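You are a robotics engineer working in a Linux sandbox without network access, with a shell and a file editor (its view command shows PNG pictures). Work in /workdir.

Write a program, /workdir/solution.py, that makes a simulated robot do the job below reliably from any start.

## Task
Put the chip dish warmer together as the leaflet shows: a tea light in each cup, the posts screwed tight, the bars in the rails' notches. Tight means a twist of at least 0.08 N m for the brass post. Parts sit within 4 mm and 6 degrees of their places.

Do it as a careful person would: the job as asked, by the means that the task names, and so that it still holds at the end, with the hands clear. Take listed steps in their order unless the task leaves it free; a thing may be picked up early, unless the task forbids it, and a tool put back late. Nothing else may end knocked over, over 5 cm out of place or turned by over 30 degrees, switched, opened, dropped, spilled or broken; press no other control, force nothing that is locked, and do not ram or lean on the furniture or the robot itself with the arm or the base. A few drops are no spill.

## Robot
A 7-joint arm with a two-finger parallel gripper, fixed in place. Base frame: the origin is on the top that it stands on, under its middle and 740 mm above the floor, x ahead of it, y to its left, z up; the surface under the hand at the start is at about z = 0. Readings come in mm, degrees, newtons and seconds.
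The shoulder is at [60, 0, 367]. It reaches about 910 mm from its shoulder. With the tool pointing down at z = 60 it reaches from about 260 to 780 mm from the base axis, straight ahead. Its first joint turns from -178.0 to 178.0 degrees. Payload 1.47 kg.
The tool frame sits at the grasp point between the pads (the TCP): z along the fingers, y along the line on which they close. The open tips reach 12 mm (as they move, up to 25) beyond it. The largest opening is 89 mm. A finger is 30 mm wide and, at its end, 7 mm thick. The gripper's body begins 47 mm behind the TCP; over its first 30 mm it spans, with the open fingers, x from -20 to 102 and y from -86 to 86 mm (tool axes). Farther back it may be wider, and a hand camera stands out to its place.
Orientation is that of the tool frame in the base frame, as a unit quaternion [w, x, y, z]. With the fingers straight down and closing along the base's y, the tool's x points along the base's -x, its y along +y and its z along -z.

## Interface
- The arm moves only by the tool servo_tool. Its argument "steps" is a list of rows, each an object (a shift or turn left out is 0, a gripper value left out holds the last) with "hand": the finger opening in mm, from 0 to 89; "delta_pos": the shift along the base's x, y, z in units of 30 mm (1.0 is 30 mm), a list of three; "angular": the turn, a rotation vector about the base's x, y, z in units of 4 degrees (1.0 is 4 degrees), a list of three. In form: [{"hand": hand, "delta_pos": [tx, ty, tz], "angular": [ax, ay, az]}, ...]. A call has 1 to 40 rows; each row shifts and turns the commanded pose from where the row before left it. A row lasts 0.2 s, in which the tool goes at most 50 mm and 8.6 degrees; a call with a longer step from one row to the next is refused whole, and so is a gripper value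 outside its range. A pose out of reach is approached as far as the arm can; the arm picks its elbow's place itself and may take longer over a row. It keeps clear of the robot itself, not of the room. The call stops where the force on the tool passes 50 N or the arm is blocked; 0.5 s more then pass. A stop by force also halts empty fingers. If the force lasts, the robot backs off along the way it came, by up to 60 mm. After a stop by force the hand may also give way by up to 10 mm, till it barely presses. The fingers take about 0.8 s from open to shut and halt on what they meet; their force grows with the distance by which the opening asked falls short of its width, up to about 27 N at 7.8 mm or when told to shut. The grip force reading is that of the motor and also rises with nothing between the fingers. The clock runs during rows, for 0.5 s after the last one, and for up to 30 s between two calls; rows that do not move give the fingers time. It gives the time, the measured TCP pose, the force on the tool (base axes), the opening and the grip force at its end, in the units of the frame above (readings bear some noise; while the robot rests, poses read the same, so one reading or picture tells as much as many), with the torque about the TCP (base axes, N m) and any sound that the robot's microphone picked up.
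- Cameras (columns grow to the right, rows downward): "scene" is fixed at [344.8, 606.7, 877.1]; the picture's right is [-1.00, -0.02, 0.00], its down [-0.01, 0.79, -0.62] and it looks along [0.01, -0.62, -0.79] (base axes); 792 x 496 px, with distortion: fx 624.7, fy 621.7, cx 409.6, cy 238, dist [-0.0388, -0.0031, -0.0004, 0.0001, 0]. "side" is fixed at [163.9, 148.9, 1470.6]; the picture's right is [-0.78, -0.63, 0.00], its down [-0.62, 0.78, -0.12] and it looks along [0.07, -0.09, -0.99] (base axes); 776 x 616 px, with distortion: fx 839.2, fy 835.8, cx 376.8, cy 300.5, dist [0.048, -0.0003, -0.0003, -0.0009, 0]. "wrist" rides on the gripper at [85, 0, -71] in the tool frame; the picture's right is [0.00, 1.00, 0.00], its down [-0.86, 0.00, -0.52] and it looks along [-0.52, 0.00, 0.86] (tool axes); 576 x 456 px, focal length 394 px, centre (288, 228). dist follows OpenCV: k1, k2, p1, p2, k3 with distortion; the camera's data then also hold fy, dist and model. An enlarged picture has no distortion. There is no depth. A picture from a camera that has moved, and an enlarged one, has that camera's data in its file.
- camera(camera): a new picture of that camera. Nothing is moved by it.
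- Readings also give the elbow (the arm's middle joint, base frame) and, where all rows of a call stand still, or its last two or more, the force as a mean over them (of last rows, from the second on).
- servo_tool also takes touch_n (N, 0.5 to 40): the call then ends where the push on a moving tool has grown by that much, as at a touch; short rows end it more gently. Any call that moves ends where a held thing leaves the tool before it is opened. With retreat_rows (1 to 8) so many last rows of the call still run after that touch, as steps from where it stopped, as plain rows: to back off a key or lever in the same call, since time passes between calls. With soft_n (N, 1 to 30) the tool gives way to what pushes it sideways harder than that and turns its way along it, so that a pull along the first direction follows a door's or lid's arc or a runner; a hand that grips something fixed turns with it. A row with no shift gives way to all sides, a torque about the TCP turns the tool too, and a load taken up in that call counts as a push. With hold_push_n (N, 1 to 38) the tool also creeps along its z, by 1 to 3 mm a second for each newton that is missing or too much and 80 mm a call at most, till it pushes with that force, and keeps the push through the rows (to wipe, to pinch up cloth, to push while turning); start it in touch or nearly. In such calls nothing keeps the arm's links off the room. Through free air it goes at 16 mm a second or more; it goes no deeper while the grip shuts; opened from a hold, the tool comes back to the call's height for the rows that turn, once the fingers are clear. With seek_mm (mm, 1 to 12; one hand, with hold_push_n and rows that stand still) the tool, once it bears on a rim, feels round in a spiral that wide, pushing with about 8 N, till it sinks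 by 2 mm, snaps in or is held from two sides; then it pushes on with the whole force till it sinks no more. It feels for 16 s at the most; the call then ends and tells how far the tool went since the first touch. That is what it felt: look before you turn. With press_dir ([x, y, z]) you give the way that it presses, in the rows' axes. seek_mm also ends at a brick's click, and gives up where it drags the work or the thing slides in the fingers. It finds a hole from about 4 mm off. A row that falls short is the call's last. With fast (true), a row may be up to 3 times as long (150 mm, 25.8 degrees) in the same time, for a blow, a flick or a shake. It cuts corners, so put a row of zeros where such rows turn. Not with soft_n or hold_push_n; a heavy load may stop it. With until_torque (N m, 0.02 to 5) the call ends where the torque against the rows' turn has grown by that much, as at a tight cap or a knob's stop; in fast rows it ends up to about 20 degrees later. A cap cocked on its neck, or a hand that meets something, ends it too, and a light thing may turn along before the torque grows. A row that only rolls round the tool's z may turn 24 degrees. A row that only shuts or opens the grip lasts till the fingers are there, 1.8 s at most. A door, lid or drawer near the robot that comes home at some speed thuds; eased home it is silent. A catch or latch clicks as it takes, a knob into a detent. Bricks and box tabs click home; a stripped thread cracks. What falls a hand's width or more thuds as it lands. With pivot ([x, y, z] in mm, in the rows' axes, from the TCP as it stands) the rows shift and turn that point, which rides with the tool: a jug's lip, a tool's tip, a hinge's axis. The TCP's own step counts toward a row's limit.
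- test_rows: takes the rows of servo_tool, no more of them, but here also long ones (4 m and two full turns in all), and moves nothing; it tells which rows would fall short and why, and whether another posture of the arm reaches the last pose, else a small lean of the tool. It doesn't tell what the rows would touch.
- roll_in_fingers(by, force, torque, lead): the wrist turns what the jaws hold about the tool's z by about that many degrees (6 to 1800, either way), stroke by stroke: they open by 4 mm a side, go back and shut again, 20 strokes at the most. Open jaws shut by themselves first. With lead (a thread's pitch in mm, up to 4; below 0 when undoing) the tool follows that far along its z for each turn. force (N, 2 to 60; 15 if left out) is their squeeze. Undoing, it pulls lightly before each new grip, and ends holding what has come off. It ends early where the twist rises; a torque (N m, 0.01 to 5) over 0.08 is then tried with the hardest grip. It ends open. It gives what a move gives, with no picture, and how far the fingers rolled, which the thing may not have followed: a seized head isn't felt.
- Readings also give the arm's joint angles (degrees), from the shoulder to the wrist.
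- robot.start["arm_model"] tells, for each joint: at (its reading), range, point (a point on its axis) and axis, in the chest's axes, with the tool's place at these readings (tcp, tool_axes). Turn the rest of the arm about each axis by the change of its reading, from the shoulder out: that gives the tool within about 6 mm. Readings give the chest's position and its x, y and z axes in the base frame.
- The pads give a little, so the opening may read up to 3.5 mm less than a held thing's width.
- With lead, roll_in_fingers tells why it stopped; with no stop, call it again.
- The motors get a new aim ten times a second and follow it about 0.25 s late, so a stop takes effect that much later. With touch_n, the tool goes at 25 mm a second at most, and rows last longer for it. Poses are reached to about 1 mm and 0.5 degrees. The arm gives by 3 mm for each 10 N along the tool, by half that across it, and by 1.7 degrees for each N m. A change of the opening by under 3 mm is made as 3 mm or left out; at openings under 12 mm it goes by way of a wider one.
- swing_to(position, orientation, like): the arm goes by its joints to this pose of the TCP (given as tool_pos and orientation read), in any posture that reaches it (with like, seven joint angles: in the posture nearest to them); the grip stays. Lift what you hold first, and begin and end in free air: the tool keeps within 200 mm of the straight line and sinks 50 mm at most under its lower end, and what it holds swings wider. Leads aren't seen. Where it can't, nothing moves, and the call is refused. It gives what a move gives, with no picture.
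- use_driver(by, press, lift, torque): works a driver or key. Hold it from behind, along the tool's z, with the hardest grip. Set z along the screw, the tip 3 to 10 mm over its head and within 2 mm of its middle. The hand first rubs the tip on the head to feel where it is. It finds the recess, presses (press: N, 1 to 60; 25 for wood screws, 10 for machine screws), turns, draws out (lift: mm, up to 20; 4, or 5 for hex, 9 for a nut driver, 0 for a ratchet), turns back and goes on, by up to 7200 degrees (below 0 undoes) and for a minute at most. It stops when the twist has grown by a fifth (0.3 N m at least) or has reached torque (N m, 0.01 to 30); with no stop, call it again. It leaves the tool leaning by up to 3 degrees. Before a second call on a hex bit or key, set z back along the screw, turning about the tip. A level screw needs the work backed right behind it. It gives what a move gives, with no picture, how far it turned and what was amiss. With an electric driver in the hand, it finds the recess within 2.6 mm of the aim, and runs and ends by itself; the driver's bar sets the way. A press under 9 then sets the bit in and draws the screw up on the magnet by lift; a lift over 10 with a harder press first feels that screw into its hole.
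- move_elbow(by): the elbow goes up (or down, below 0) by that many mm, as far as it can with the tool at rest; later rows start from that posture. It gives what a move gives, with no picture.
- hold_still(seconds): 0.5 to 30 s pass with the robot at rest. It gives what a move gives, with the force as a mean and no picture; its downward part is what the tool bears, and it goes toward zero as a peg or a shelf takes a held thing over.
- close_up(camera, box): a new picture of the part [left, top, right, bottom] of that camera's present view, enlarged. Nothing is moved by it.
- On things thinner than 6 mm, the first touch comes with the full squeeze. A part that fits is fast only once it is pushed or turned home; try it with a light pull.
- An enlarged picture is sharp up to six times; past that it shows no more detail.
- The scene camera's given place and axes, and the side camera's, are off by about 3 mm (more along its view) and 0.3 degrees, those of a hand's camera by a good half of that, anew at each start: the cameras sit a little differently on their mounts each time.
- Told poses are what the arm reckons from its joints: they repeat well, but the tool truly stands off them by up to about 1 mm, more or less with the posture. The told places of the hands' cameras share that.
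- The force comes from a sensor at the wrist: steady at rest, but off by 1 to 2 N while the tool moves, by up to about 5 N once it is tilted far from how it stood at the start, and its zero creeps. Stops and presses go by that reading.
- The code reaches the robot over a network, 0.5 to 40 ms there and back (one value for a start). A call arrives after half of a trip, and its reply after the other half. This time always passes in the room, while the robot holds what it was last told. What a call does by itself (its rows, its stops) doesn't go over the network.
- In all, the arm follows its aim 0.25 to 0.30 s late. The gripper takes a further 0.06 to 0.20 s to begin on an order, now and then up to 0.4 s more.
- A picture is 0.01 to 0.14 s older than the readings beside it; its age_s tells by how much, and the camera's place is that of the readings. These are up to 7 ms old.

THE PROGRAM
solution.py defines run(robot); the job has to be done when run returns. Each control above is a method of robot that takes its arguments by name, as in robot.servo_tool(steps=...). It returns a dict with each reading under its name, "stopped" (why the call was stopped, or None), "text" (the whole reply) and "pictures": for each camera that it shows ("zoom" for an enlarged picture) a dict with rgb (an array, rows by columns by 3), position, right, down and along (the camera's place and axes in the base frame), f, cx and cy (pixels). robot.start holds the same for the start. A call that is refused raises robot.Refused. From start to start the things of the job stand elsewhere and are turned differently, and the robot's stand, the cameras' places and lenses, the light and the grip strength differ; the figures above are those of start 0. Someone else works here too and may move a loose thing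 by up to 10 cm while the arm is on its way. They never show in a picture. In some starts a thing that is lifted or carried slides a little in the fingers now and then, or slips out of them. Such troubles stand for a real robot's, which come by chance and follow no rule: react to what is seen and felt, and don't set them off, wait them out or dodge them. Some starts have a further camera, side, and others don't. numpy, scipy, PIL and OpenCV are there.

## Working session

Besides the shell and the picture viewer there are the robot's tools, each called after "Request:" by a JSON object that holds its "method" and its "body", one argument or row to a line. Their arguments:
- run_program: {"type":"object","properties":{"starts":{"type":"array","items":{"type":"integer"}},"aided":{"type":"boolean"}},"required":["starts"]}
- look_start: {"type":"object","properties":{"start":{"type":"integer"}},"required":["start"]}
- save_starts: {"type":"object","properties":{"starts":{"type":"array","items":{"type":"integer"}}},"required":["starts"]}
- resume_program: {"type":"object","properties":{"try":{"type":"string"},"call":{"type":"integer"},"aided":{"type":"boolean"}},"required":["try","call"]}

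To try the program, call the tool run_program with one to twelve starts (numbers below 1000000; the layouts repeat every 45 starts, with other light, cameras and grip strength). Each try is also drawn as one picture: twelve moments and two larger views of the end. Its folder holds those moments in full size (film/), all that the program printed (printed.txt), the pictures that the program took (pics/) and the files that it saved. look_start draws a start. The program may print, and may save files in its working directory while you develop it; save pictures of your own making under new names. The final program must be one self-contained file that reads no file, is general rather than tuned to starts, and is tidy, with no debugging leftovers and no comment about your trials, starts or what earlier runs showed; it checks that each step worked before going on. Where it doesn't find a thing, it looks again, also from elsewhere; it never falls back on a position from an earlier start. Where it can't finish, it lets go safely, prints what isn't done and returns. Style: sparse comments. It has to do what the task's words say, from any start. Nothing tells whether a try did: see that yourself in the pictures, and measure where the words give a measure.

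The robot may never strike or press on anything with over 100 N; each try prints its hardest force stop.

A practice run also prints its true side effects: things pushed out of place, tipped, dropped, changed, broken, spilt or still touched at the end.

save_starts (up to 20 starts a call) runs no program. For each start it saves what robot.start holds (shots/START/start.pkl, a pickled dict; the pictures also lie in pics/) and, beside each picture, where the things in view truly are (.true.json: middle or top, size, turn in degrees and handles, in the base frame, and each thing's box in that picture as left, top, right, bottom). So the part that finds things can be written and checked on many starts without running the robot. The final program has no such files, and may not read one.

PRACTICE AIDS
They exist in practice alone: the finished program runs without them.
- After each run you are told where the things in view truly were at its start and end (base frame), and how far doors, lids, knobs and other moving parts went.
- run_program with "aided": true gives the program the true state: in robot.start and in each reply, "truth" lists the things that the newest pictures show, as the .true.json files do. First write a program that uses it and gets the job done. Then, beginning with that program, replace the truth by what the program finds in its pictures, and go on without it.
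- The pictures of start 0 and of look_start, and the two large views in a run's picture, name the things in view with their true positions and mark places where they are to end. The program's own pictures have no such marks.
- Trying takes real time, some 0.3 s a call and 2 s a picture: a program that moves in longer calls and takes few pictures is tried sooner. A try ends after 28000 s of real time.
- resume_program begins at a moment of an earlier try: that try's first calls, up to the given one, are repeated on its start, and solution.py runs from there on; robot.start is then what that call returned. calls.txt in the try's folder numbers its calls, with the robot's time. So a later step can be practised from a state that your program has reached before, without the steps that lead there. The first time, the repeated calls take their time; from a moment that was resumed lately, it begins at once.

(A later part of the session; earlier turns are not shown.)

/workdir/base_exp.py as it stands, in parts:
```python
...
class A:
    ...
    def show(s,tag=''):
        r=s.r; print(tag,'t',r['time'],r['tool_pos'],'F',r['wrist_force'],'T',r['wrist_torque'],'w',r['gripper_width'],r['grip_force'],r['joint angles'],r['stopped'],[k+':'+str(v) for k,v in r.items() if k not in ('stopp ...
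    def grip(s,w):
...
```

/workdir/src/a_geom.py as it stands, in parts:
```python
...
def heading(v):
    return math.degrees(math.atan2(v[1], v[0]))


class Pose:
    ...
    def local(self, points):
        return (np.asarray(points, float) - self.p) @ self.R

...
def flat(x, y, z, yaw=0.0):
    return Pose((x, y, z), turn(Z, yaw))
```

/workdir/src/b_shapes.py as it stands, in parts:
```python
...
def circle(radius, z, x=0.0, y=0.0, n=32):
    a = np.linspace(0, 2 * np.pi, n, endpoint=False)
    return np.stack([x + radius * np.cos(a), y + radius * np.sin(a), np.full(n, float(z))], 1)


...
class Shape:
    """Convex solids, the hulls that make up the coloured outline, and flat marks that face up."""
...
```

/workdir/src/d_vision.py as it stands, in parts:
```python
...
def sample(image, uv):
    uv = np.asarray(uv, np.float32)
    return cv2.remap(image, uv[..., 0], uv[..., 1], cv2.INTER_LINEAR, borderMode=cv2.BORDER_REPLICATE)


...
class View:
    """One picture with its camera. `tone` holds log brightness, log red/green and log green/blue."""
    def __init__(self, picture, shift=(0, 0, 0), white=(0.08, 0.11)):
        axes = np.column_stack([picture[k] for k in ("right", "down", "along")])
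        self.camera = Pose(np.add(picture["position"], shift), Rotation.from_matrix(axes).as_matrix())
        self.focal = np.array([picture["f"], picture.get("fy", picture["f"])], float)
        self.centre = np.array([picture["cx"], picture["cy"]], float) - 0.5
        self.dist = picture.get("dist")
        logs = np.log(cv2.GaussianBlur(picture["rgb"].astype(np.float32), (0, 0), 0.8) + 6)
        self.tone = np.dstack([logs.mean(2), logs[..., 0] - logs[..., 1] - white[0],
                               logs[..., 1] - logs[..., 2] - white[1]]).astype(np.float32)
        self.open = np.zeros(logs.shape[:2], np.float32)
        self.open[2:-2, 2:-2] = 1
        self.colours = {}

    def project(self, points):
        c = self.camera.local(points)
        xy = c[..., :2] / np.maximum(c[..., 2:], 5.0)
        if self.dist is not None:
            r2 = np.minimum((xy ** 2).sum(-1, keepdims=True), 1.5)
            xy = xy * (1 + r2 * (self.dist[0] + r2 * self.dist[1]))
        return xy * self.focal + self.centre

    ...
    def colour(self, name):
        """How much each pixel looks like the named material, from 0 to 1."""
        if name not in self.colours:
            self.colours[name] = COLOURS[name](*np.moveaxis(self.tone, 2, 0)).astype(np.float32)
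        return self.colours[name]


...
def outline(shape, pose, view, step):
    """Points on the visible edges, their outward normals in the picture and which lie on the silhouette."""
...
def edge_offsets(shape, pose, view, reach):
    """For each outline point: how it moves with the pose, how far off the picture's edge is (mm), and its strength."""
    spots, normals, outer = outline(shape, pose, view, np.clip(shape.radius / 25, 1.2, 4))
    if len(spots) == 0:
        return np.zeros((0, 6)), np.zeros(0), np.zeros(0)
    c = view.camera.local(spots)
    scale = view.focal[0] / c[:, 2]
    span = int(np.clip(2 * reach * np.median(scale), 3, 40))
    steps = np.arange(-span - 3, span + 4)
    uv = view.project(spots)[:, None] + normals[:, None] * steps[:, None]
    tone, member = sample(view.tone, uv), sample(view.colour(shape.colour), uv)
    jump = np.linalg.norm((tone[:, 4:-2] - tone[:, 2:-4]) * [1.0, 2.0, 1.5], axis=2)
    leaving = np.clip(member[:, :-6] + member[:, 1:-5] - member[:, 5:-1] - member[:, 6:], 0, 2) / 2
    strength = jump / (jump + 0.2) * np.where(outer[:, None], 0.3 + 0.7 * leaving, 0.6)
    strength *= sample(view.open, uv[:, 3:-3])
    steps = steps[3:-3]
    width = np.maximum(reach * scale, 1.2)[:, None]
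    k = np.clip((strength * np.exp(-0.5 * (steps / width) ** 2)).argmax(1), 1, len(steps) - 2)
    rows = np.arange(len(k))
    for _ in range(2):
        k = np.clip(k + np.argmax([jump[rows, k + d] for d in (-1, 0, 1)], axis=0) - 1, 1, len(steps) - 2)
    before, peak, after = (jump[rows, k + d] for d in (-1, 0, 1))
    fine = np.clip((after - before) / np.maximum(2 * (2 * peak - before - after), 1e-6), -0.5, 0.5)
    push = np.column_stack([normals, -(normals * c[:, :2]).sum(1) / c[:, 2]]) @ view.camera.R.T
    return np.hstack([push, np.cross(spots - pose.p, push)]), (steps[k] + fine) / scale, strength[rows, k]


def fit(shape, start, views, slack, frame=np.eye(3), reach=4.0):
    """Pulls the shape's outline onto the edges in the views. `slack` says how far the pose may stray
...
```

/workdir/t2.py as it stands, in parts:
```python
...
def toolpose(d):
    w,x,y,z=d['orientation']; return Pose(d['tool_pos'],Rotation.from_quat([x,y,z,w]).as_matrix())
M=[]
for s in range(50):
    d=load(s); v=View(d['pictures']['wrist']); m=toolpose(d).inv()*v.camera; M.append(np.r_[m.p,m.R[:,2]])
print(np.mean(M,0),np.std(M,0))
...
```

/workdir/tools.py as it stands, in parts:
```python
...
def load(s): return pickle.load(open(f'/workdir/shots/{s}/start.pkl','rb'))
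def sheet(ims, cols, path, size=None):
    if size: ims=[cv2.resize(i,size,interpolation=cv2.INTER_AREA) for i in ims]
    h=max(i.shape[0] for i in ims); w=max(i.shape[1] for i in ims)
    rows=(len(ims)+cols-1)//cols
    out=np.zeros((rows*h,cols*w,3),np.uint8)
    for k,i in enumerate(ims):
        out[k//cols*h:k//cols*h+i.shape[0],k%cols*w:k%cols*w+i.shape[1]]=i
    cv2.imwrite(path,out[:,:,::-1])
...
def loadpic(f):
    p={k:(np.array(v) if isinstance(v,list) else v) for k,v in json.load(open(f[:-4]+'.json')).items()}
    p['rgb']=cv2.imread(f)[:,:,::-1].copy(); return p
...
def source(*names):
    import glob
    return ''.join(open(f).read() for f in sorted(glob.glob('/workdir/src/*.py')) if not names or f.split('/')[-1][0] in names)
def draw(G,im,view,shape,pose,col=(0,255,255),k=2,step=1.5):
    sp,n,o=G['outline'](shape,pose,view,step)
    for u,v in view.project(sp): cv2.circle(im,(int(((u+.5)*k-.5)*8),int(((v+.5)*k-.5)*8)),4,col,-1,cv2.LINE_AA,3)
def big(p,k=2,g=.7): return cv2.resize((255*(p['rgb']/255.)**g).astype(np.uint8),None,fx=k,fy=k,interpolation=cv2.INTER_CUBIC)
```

View /workdir/v/a.png

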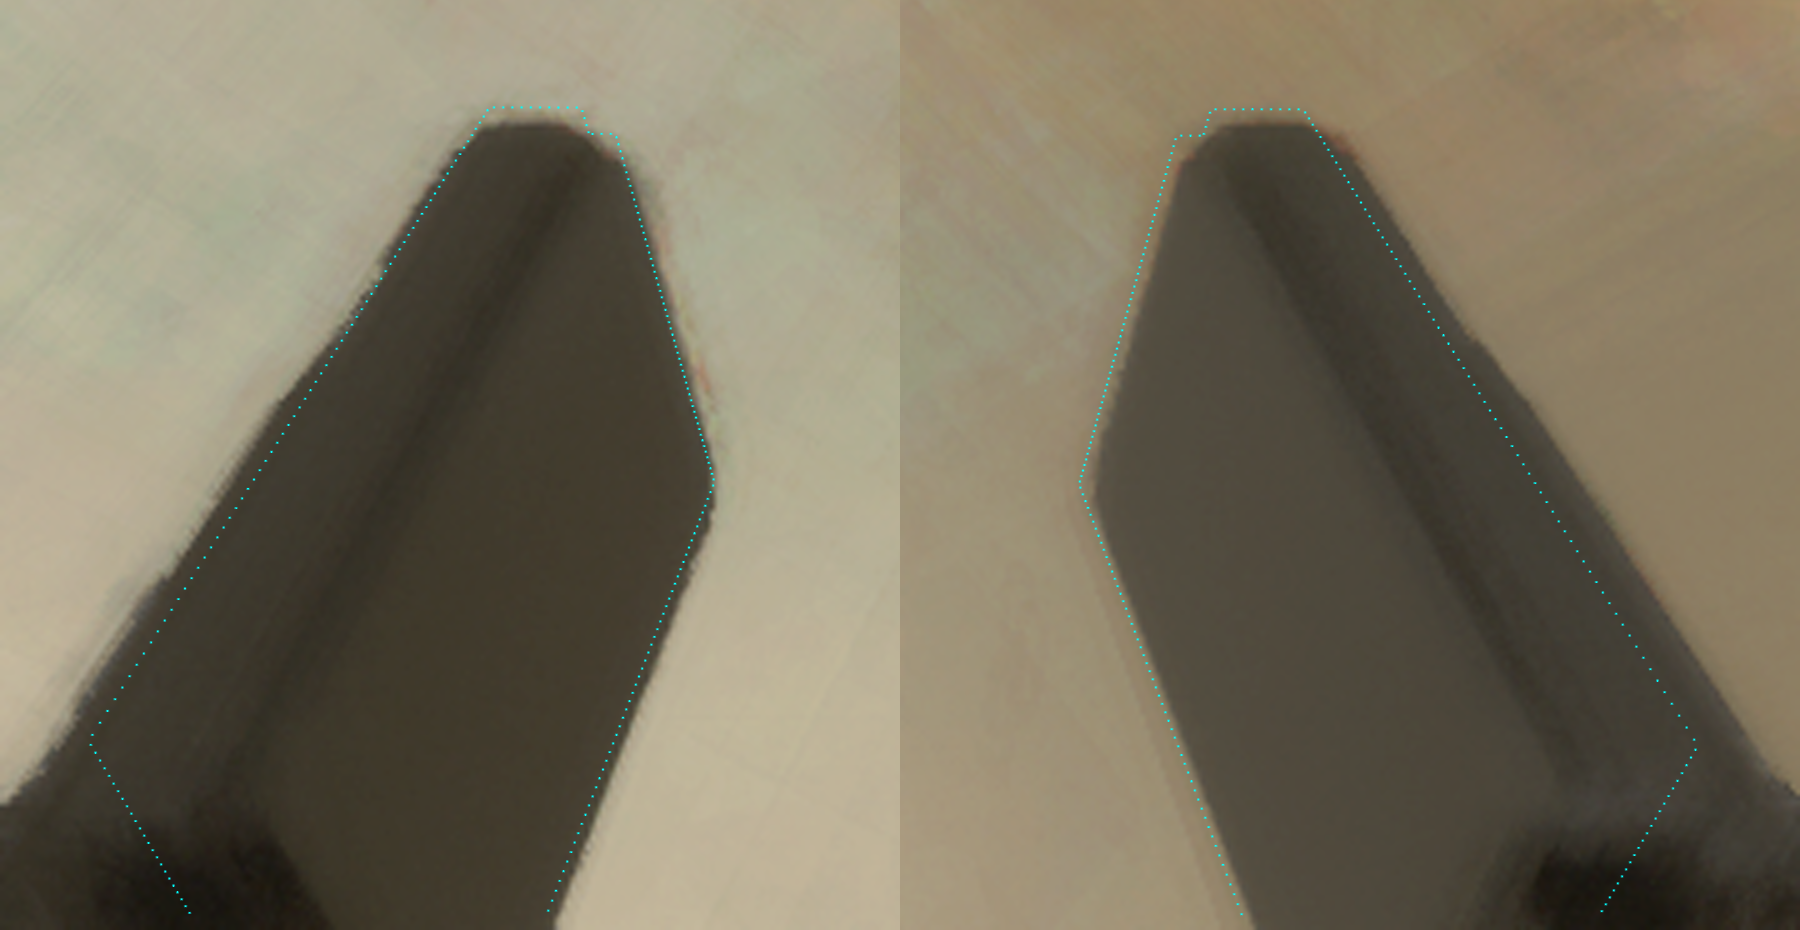

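```bash
cd /workdir && cat > t5.py <<'E'
from tools import *
G={}; exec(source('a','b','c','d'),G); globals().update(G)
from scipy.optimize import minimize
def tool(r):
    w,x,y,z=r['orientation']; return Pose(r['tool_pos'],Rotation.from_quat([x,y,z,w]).as_matrix())
MOUNT=Pose([85.15,0,-70.75],np.array([[0,1,0],[-.8557,0,-.5175],[-.5175,0,.8557]]).T)
S=[load(s) for s in range(50)]
V=[]
for r in S:
    v=View(r['pictures']['wrist']); m=tool(r).inv()*v.camera; v.camera=Pose(MOUNT.p,Rotation.from_matrix(MOUNT.R).as_matrix()); v.open[:, :]*=1; v.open[420:]=0
    v.open[325:,:100]=0; v.open[325:,-100:]=0; V.append(v)
print(np.mean([(tool(r).inv()*View(r['pictures']['wrist']).camera).R for r in S],0), set(r['gripper_width'] for r in S))
def model(x):
    a,za,b,zb,y0,y1,y2=x; w=44.4
    hs=[]
    for s in (1,-1):
        P=[(i*a,s*(w+y0),z) for i in (1,-1) for z in (-30,za)]+[(i*b,s*(w+y),z) for i in (1,-1) for z in (-30,zb) for y in (y1,y2)]
        hs.append(np.array(P))
    return Shape('f','dark',[Box(-15,15,-50,50,-30,12)],hulls=hs)
def run(x,P0=None):
    F=model(x); return [fit(F,Pose(p0),[v],[3,3,3,.01,.01,.01],reach=3 if P0 is None else .7) for v,p0 in zip(V,np.zeros((50,3)) if P0 is None else P0)]
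x=np.array([13.7,10.6,14.6,11.6,0,2.3,7.5])
R=run(x); P=np.array([p.p for p,s in R]); print(P.mean(0),P.std(0),np.mean([s for p,s in R]))
for it in range(4):
    F=model(x); A=[];b=[]
    for v,p in zip(V,P):
        sp,n,o=outline(F,Pose(p),v,np.clip(F.radius/25,1.2,4)); J,off,st=edge_offsets(F,Pose(p),v,.7); uv=v.project(sp); sc=v.focal[0]/v.camera.local(sp)[:,2]
        cols=[]
        for k in range(7):
            d=np.zeros(7); d[k]=.2; s2=v.project(outline(model(x+d),Pose(p),v,.1)[0])
            j=np.linalg.norm(s2[None]-uv[:,None],axis=2).argmin(1); cols.append(((s2[j]-uv)*n).sum(1)/sc/.2)
        w=st/(1+(off/.3)**2); A.append(np.array(cols).T*w[:,None]); b.append((off+J[:,:3]@(P.mean(0)*[1,0,1]))*w)
    A=np.vstack(A); b=np.concatenate(b); x=x+np.linalg.solve(A.T@A+np.eye(7)*3,A.T@b)
    R=run(x); P=np.array([p.p for p,s in R]); print(x.round(2),P.mean(0).round(2),P.std(0).round(2),np.mean([s for p,s in R]).round(3))
print(np.c_[P,[s for p,s in R]].round(2)[:50])
ims=[]
for k in (0,1,2,3):
    im=big(S[k]['pictures']['wrist'],4,.6); draw(G,im,V[k],model(x),Pose(P[k]),k=4,step=.5); ims+=[im[1080:1720,200:700],im[1080:1720,-700:-200]]
sheet(ims,4,'v/a.png')
E
python3 t5.py
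```

```text
[[-6.77896565e-05 -8.56002886e-01 -5.16969174e-01]
 [ 9.99998922e-01  1.76838119e-05 -1.60262744e-04]
 [ 1.46149974e-04 -5.16969219e-01  8.56002927e-01]] {88.8, 89.0, 88.7, 88.9}
[-0.15322312  0.06862709 -0.28386767] [1.21803921 1.14250406 1.46634353] 0.419133911399714
[13.75 10.22 14.37 11.36 -0.06  2.36  7.71] [ 0.06  0.02 -0.09] [1.24 1.13 1.41] 0.427
[13.66 10.09 14.41 11.26 -0.1   2.4   7.86] [ 0.01  0.02 -0.02] [1.28 1.14 1.44] 0.436
[13.53  9.97 14.43 11.2  -0.17  2.4   7.94] [ 0.    0.02 -0.  ] [1.3  1.14 1.45] 0.44
[13.44  9.89 14.44 11.16 -0.22  2.4   7.97] [-0.    0.02  0.  ] [1.3  1.14 1.46] 0.442
[[ 1.5   1.1   1.04  0.4 ]
 [-0.99  0.62 -2.4   0.43]
 [ 0.47  1.47  0.89  0.27]
 [-0.28  0.27 -0.38  0.43]
 [ 1.69 -0.15 -1.89  0.41]
 [-1.73  1.96 -0.57  0.44]
 [ 1.82 -2.41  0.17  0.52]
 [-0.75  1.64  2.81  0.49]
 [ 1.32  1.57  0.87  0.54]
 [ 0.8   0.15 -1.18  0.53]
 [ 1.58 -0.5  -1.98  0.38]
 [-0.37  0.15  1.34  0.28]
 [-0.01 -0.29  0.98  0.5 ]
 [ 0.53  0.3  -0.65  0.49]
 [-0.16 -2.54 -0.07  0.58]
 [-0.11 -2.71  1.42  0.5 ]
 [ 0.58  0.02 -2.57  0.54]
 [-0.18 -1.3   0.72  0.47]
 [-0.71 -0.01  0.16  0.61]
 [ 0.62 -0.96  0.41  0.35]
 [ 0.6   1.79 -1.42  0.34]
 [-0.01 -0.58  0.52  0.26]
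 [-0.94 -0.3  -0.17  0.42]
 [-2.08 -0.3  -1.45  0.56]
 [-2.68 -0.6   1.48  0.39]
 [-0.25  1.44 -0.07  0.5 ]
 [ 0.3  -1.6   0.83  0.36]
 [-0.95  0.14 -0.51  0.38]
 [ 0.47 -1.49  0.67  0.3 ]
 [-2.9  -0.25  2.82  0.49]
 [-0.32  1.11  1.35  0.37]
 [-1.36 -0.36  0.71  0.46]
 [-0.14  0.99 -1.17  0.58]
 [ 1.31 -1.94 -0.44  0.5 ]
 [ 2.86 -0.62 -3.25  0.43]
 [-0.35 -0.56  0.65  0.37]
 [ 0.44 -0.19  2.33  0.38]
 [ 0.39  0.31 -2.53  0.47]
 [-2.32  1.03  0.23  0.32]
 [ 3.01  1.41 -1.64  0.48]
 [ 1.43  0.24 -1.22  0.43]
 [-1.86  0.16  1.02  0.4 ]
 [-1.32  0.24  2.03  0.33]
 [-0.12  0.38  0.29  0.57]
 [ 0.22  0.34  0.68  0.58]
 [ 1.75  0.13 -2.    0.45]
 [ 1.25  1.41 -1.13  0.36]
 [-1.71  1.42  3.17  0.49]
 [-0.13 -1.89 -0.05  0.39]
 [-0.31  0.78 -0.84  0.55]]
```

View /workdir/v/a.png

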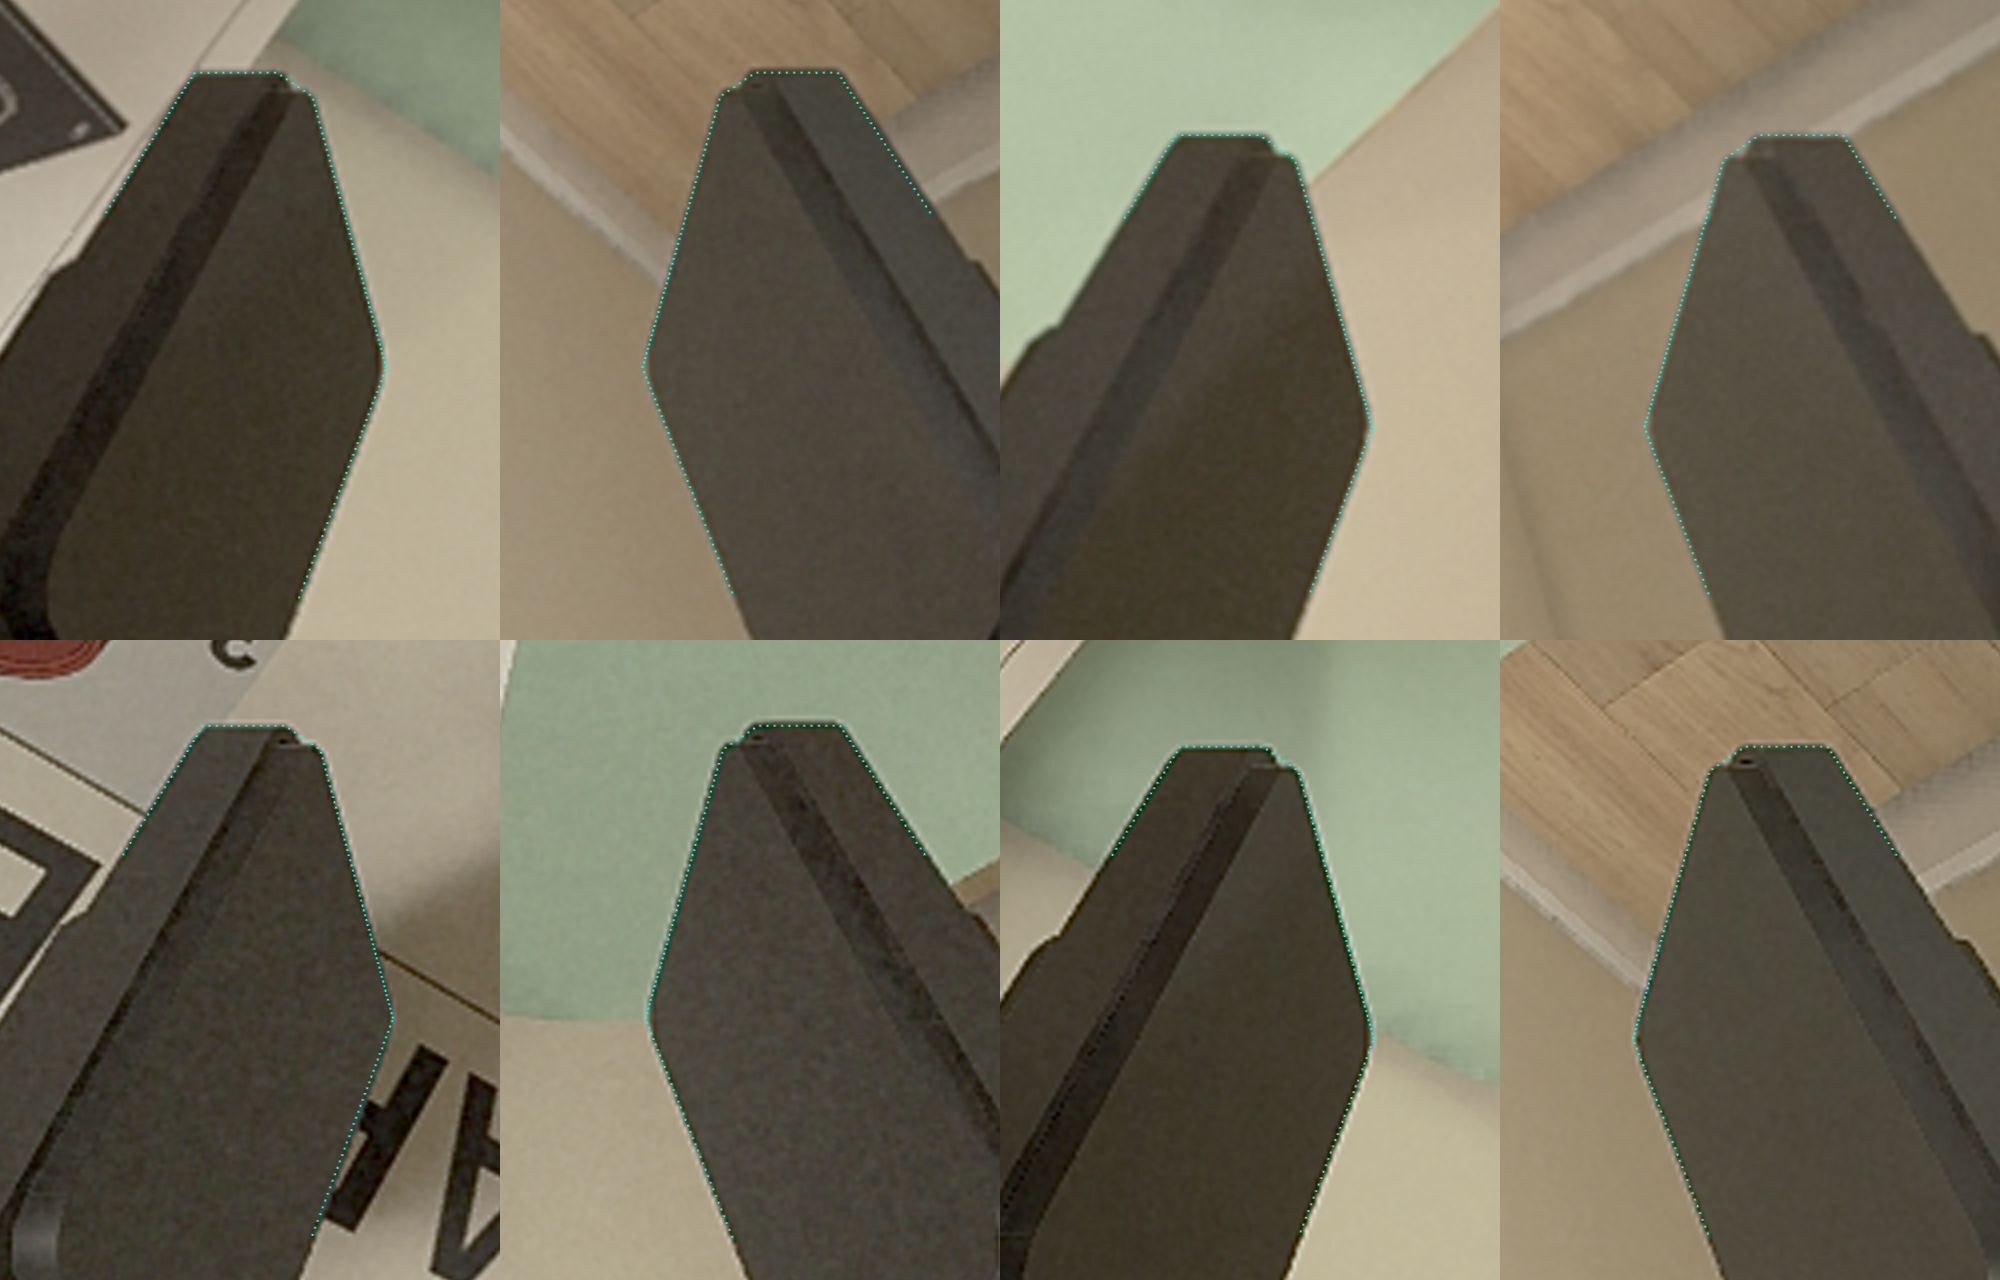

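```bash
cd /workdir && grep -oh "stopped in row [0-9]*: [^[]*" runs/*/printed.txt | sed 's/row [0-9]*/row N/; s/[0-9.]\+/#/g' | sort | uniq -c; grep -oh "out of reach[^]]*" runs/*/printed.txt | sed 's/[0-9.]\+/#/g' | sort | uniq -c; python3 -c "
from tools import *
r=load(3); print({k:v for k,v in r['pictures']['wrist'].items() if k!='rgb'}); print(r['arm_model']); print(r['orientation'])
for s in range(0,50,4): print(load(s)['tool_pos'],load(s)['joint angles'])
"; head -20 runs/009_start21/calls.txt | cut -c1-200
```

```text
      2 stopped in row N: the arm was blocked (arm near the robot's body); the commanded pose is now the measured one 
      8 stopped in row N: the force on the tool changed by as much as was asked; the commanded pose now lies on the row's line, as far along as the tool got 
      1 stopped in row N: the force on the tool passed its limit at # N (the readings are from after the stop); the commanded pose is now the measured one 
      1 stopped in row N: the held thing left the tool; the commanded pose is now the measured one 
      2 out of reach, approached as far as the arm can:row # (row #: joint # at its end (# is at the shoulder); short by # mm and # degrees)'
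      1 out of reach, approached as far as the arm can:row # (row #: joint #, # at its end (# is at the shoulder); short by # mm and # degrees)'
      1 out of reach, approached as far as the arm can:row # (row #: the arm would meet the robot's body; short by # mm and # degrees)"
{'position': array([371.9,  76.6, 349.4]), 'right': array([-0.0016,  1.    ,  0.001 ]), 'down': array([0.8558, 0.0009, 0.5173]), 'along': array([ 0.5173,  0.0018, -0.8558]), 'f': 394.3, 'cx': 288.0, 'cy': 228.0, 'age_s': 0.039}
{'at': [88.12, -31.19, -70.75, 133.36, -33.48, 62.33, -142.64], 'range': [[-175.0, 175.0], [-116.0, 118.0], [-175.0, 175.0], [-3.0, 181.0], [-175.0, 175.0], [-95.0, 178.0], [-175.0, 175.0]], 'point': [[60.0, 0.0, 0.0], [60.0, 0.0, 0.0], [55.0, -151.6, 250.7], [105.0, -138.5, 259.7], [396.1, 29.9, 158.3], [396.1, 29.9, 158.3], [456.6, 76.1, 61.4]], 'axis': [[0.0, 0.0, 1.0], [-0.9995, 0.0329, 0.0], [-0.017, -0.5175, 0.8555], [-0.3029, 0.8181, 0.4889], [0.7045, 0.5377, -0.4633], [-0.6068, 0.7949, 0.0], [0.001, 0.0007, -1.0]], 'slides': [False, False, False, False, False, False, False], 'tcp': [456.7, 76.2, -88.4], 'tool_axes': [[-1.0, 0.0001, -0.001], [0.0001, 1.0, 0.0007], [0.001, 0.0007, -1.0]]}
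[0.001, 0.0, 1.0, 0.0]
[453.4, 26.8, 351.5] [83.5, -43.6, -62.5, 126.1, -38.4, 80.3, -143.2]
[456.7, -75.4, 270.7] [-100.0, -54.5, 74.5, 131.4, 53.6, 77.3, 127.8]
[255.8, 460.8, 304.3] [61.3, 7.1, 6.0, 112.3, -0.9, 60.6, -112.3]
[317.6, -345.7, 275.1] [-55.5, -3.7, 2.1, 130.1, 0.2, 53.6, 126.6]
[372.5, 179.8, 306.5] [59.2, -22.3, -27.1, 140.1, -11.5, 60.5, -140.4]
[525.9, 93.9, 250.9] [-64.1, 38.6, 85.7, 119.8, -43.6, 64.5, -137.3]
[447.9, 290.2, 323.7] [25.2, 3.1, 11.9, 113.9, -0.7, 63.0, -142.7]
[456.2, -79.3, 285.2] [-100.2, -54.5, 72.6, 130.2, 52.2, 79.1, 127.6]
[227.7, -361.0, 272.3] [-69.7, -9.7, 4.5, 136.9, 1.0, 52.8, 114.2]
[462.6, 4.7, 302.5] [69.7, -26.3, -62.9, 131.8, -26.1, 63.4, -158.1]
[416.9, 201.1, 322.4] [58.5, -12.5, -27.4, 129.5, -6.5, 61.8, -145.3]
[323.5, -252.2, 268.3] [-49.2, -16.0, 5.3, 143.6, 1.8, 52.3, 134.8]
[457.3, 275.1, 294.2] [21.3, 4.5, 13.7, 117.3, -1.2, 58.3, -144.4]
1 1.2 s servo_tool
2 4.2 s servo_tool
3 4.9 s servo_tool
4 5.7 s servo_tool
5 6.9 s servo_tool
6 7.6 s servo_tool
7 8.4 s servo_tool
8 9.2 s servo_tool
9 9.9 s servo_tool
10 10.7 s servo_tool
11 11.4 s servo_tool
12 12.2 s servo_tool
13 13.8 s servo_tool
14 14.5 s servo_tool
15 15.5 s servo_tool
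16 16.6 s servo_tool
17 17.6 s hold_still
18 18.3 s servo_tool
19 19.5 s servo_tool
20 20.4 s servo_tool
```

```bash
cd /workdir && python3 - <<'E'
s=open('/workdir/src/d_vision.py').read()
s=s.replace('''        logs = np.log(cv2.GaussianBlur(picture["rgb"].astype(np.float32), (0, 0), 0.8) + 6)
''','''        self.rgb = cv2.GaussianBlur(picture["rgb"].astype(np.float32), (0, 0), 0.8)
        logs = np.log(self.rgb + 6)
''')
s=s.replace('''    tone, member = sample(view.tone, uv), sample(view.colour(shape.colour), uv)
''','''    tone, member, rgb = (sample(image, uv) for image in (view.tone, view.colour(shape.colour), view.rgb))
''')
s=s.replace('''    for _ in range(2):
        k = np.clip(k + np.argmax([jump[rows, k + d] for d in (-1, 0, 1)], axis=0) - 1, 1, len(steps) - 2)
    before, peak, after = (jump[rows, k + d] for d in (-1, 0, 1))
''','''    weight = strength[rows, k]
    slope = np.linalg.norm(rgb[:, 4:-2] - rgb[:, 2:-4], axis=2)
    for _ in range(2):
        k = np.clip(k + np.argmax([slope[rows, k + d] for d in (-1, 0, 1)], axis=0) - 1, 1, len(steps) - 2)
    before, peak, after = (slope[rows, k + d] for d in (-1, 0, 1))
''').replace("/ scale, strength[rows, k]","/ scale, weight")
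open('/workdir/src/d_vision.py','w').write(s)
E
python3 t5.py | head -12; cat > t6.py <<'E'
from tools import *
G={}; exec(source('a','b','c','d'),G); globals().update(G)
L=lambda n: loadpic('runs/008_start0/pics/%s.png'%n)
def V(p):
    R=np.column_stack([p['right'],p['down'],p['along']])@np.array([[0,1,0],[-.8557,0,-.5175],[-.5175,0,.8557]])
    return View(p,R@[-1.5,-1.1,-1.0])
ims=[]
for n in ('005_wrist','036_wrist','039_wrist','045_wrist'):
    q=L(n); v=V(q); p,sc=fit(PLATE,flat(261.6,-92,24,45),[v],[3,3,.3,.1,.1,1]); print(p.p.round(2),heading(p.R[:,0]),sc)
    im=big(q,2,.6); draw(G,im,v,PLATE,p,k=2,step=3); ims.append(im)
sheet(ims,2,'v/a.png')
E
python3 t6.py
```

```text
[[-6.77896565e-05 -8.56002886e-01 -5.16969174e-01]
 [ 9.99998922e-01  1.76838119e-05 -1.60262744e-04]
 [ 1.46149974e-04 -5.16969219e-01  8.56002927e-01]] {88.8, 89.0, 88.7, 88.9}
[-0.24340527  0.07949749 -0.1421982 ] [1.10550601 1.12543166 1.39390198] 0.40335933677214164
[13.72 10.23 14.4  11.44 -0.13  2.36  7.58] [-0.    0.06 -0.01] [1.11 1.12 1.39] 0.409
[13.65 10.12 14.46 11.38 -0.19  2.4   7.7 ] [ 0.03  0.05 -0.01] [1.2  1.13 1.41] 0.427
[13.55 10.01 14.52 11.32 -0.25  2.38  7.86] [ 0.02  0.05 -0.  ] [1.28 1.13 1.46] 0.442
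[13.49  9.95 14.54 11.28 -0.3   2.36  7.98] [0.01 0.04 0.  ] [1.32 1.14 1.49] 0.449
[[ 1.54  1.13  1.02  0.4 ]
 [-0.96  0.66 -2.41  0.43]
 [ 0.49  1.47  0.87  0.27]
 [-0.26  0.29 -0.43  0.44]
[259.56 -91.1   23.95] 45.110744677093834 0.3106851792432592
[260.6  -91.39  23.97] 45.146145052388896 0.4729323014470554
[259.49 -91.13  23.95] 45.09185914777754 0.3523863951043464
[259.88 -91.16  23.98] 44.997112117192806 0.5170956522965072
```

View /workdir/v/a.png

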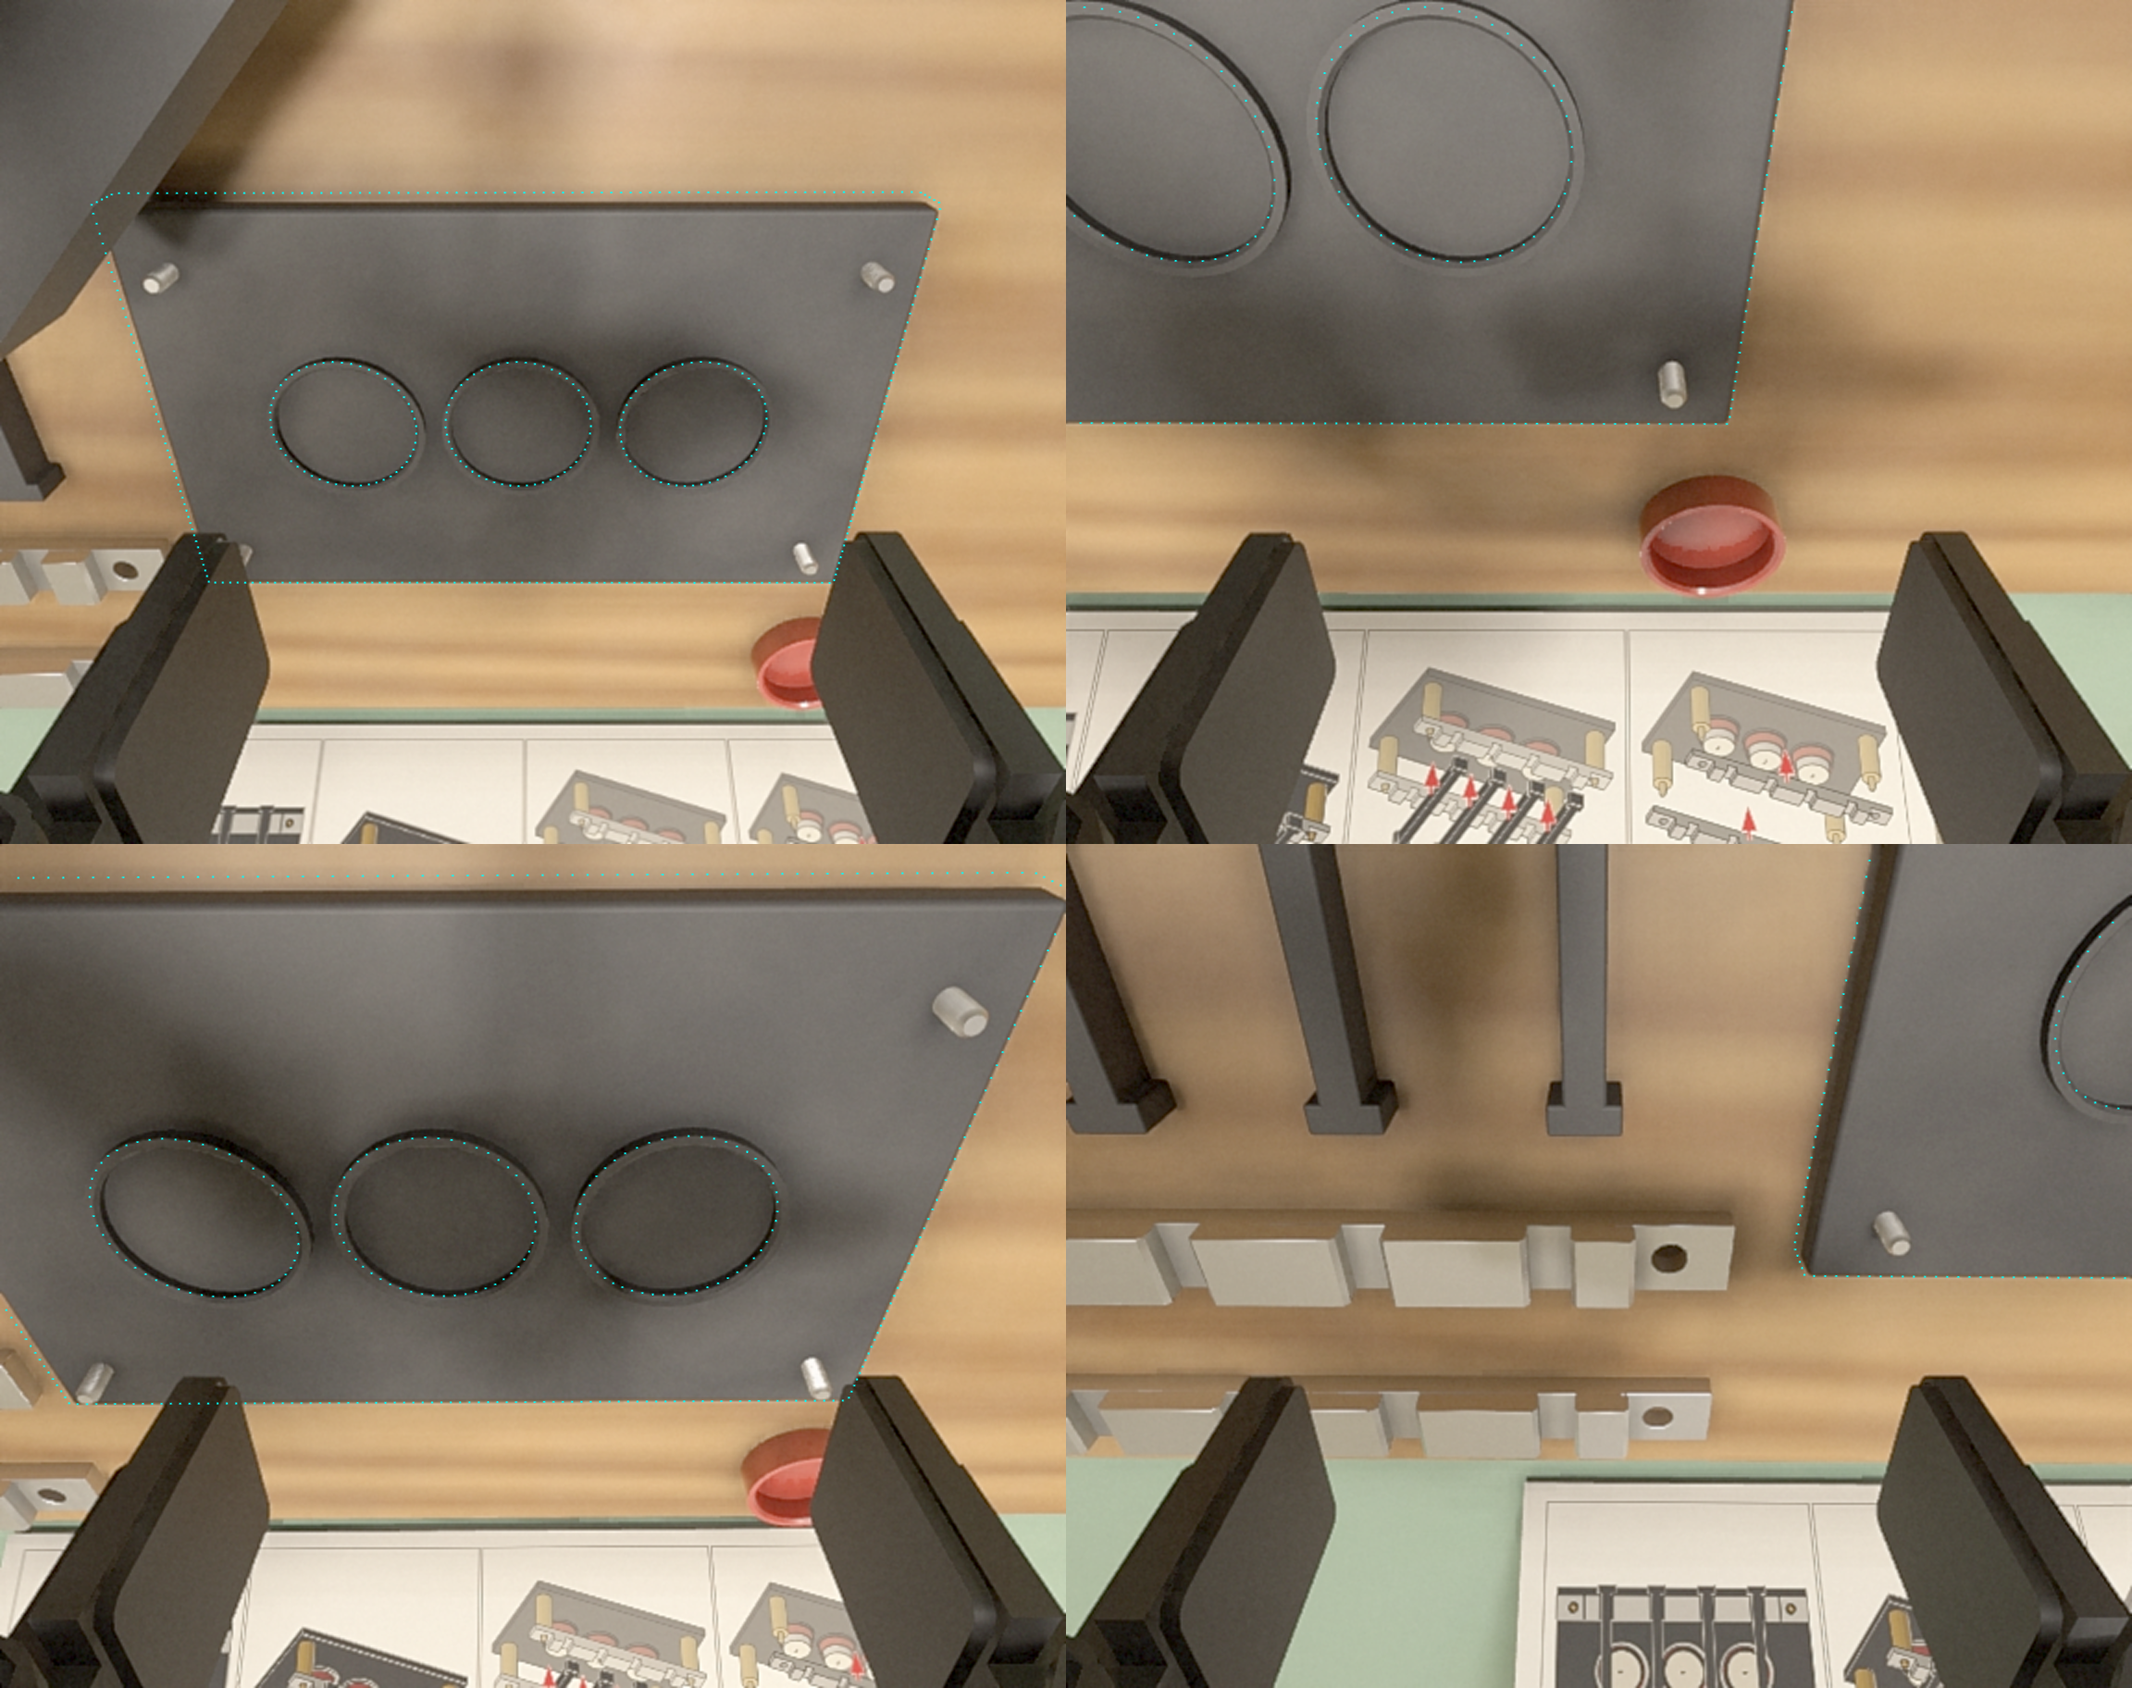

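```bash
cd /workdir && cat > t6.py <<'E'
from tools import *
G={}; exec(source('a','b','c','d'),G); globals().update(G)
L=lambda n: loadpic('runs/008_start0/pics/%s.png'%n)
def V(p):
    R=np.column_stack([p['right'],p['down'],p['along']])@np.array([[0,1,0],[-.8557,0,-.5175],[-.5175,0,.8557]])
    v=View(p,R@[-1.5,-1.1,-1.0]); v.open[285:,:160]=0; v.open[285:,-160:]=0; return v
names=('003_wrist','005_wrist','008_wrist','010_wrist','036_wrist','039_wrist')
Q=[L(n) for n in names]; VS=[V(q) for q in Q]
def model(x):
    a,b,t,ru,rr,rh,su,sv,sh=x
    return Shape('p','dark',[Box(-125,125,-75,75,-9,0)],hulls=[Box(-a,a,-b,b,-t,-.5).corners],marks=[circle(rr,rh,u) for u in (-ru,0,ru)]+[circle(1.9,sh,i*su,j*sv) for i in (1,-1) for j in (1,-1)])
def run(x): return [fit(model(x),flat(260.5,-91.2,24,45),[v],[3,3,.3,.05,.05,1],reach=2) for v in VS]
x=np.array([124,74,8,59.2,24.5,3,108,56,12.]); sc=lambda x: np.mean([s for p,s in run(x)])
best=sc(x)
for d in (1,.5,.25,.25):
  for k in range(6):
    for sg in (1,-1):
        while True:
            y=x.copy(); y[k]+=sg*d; s=sc(y)
            if s>best: best,x=s,y
            else: break
print(x,best)
ims=[]
for (p,s),q,v in zip(run(x),Q,VS):
    print(p.p.round(2),round(heading(p.R[:,0]),2),s)
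    im=big(q,3,.6); draw(G,im,v,model(x),p,k=3,step=1.5); ims.append(im)
for n in ('037_zoom','040_zoom'):
    q=L(n); v=V(q); v.open[:]=1; im=big(q,1,.6); draw(G,im,v,model(x),run(x)[4+(n[1]=='4')][0],k=1,step=.5); ims.append(im)
sheet([ims[0][250:1000,200:1500],ims[5][:,:][:1150:,400:1728][::1][:750],ims[6],ims[7]],2,'v/a.png')
E
python3 t6.py
```

```text
[124.5   74.75   6.25  59.7   25.25   2.25 108.    56.    12.  ] 0.47230936337237894
[261.34 -91.55  24.07] 45.08 0.45994959597034696
[260.51 -91.    24.  ] 45.1 0.4867346675866727
[261.22 -92.53  23.84] 45.05 0.4937895247163144
[261.95 -91.07  23.9 ] 45.07 0.456049456431335
[261.43 -91.4   24.01] 45.13 0.461647609545025
[260.32 -90.95  24.08] 45.09 0.4756853259845799
```

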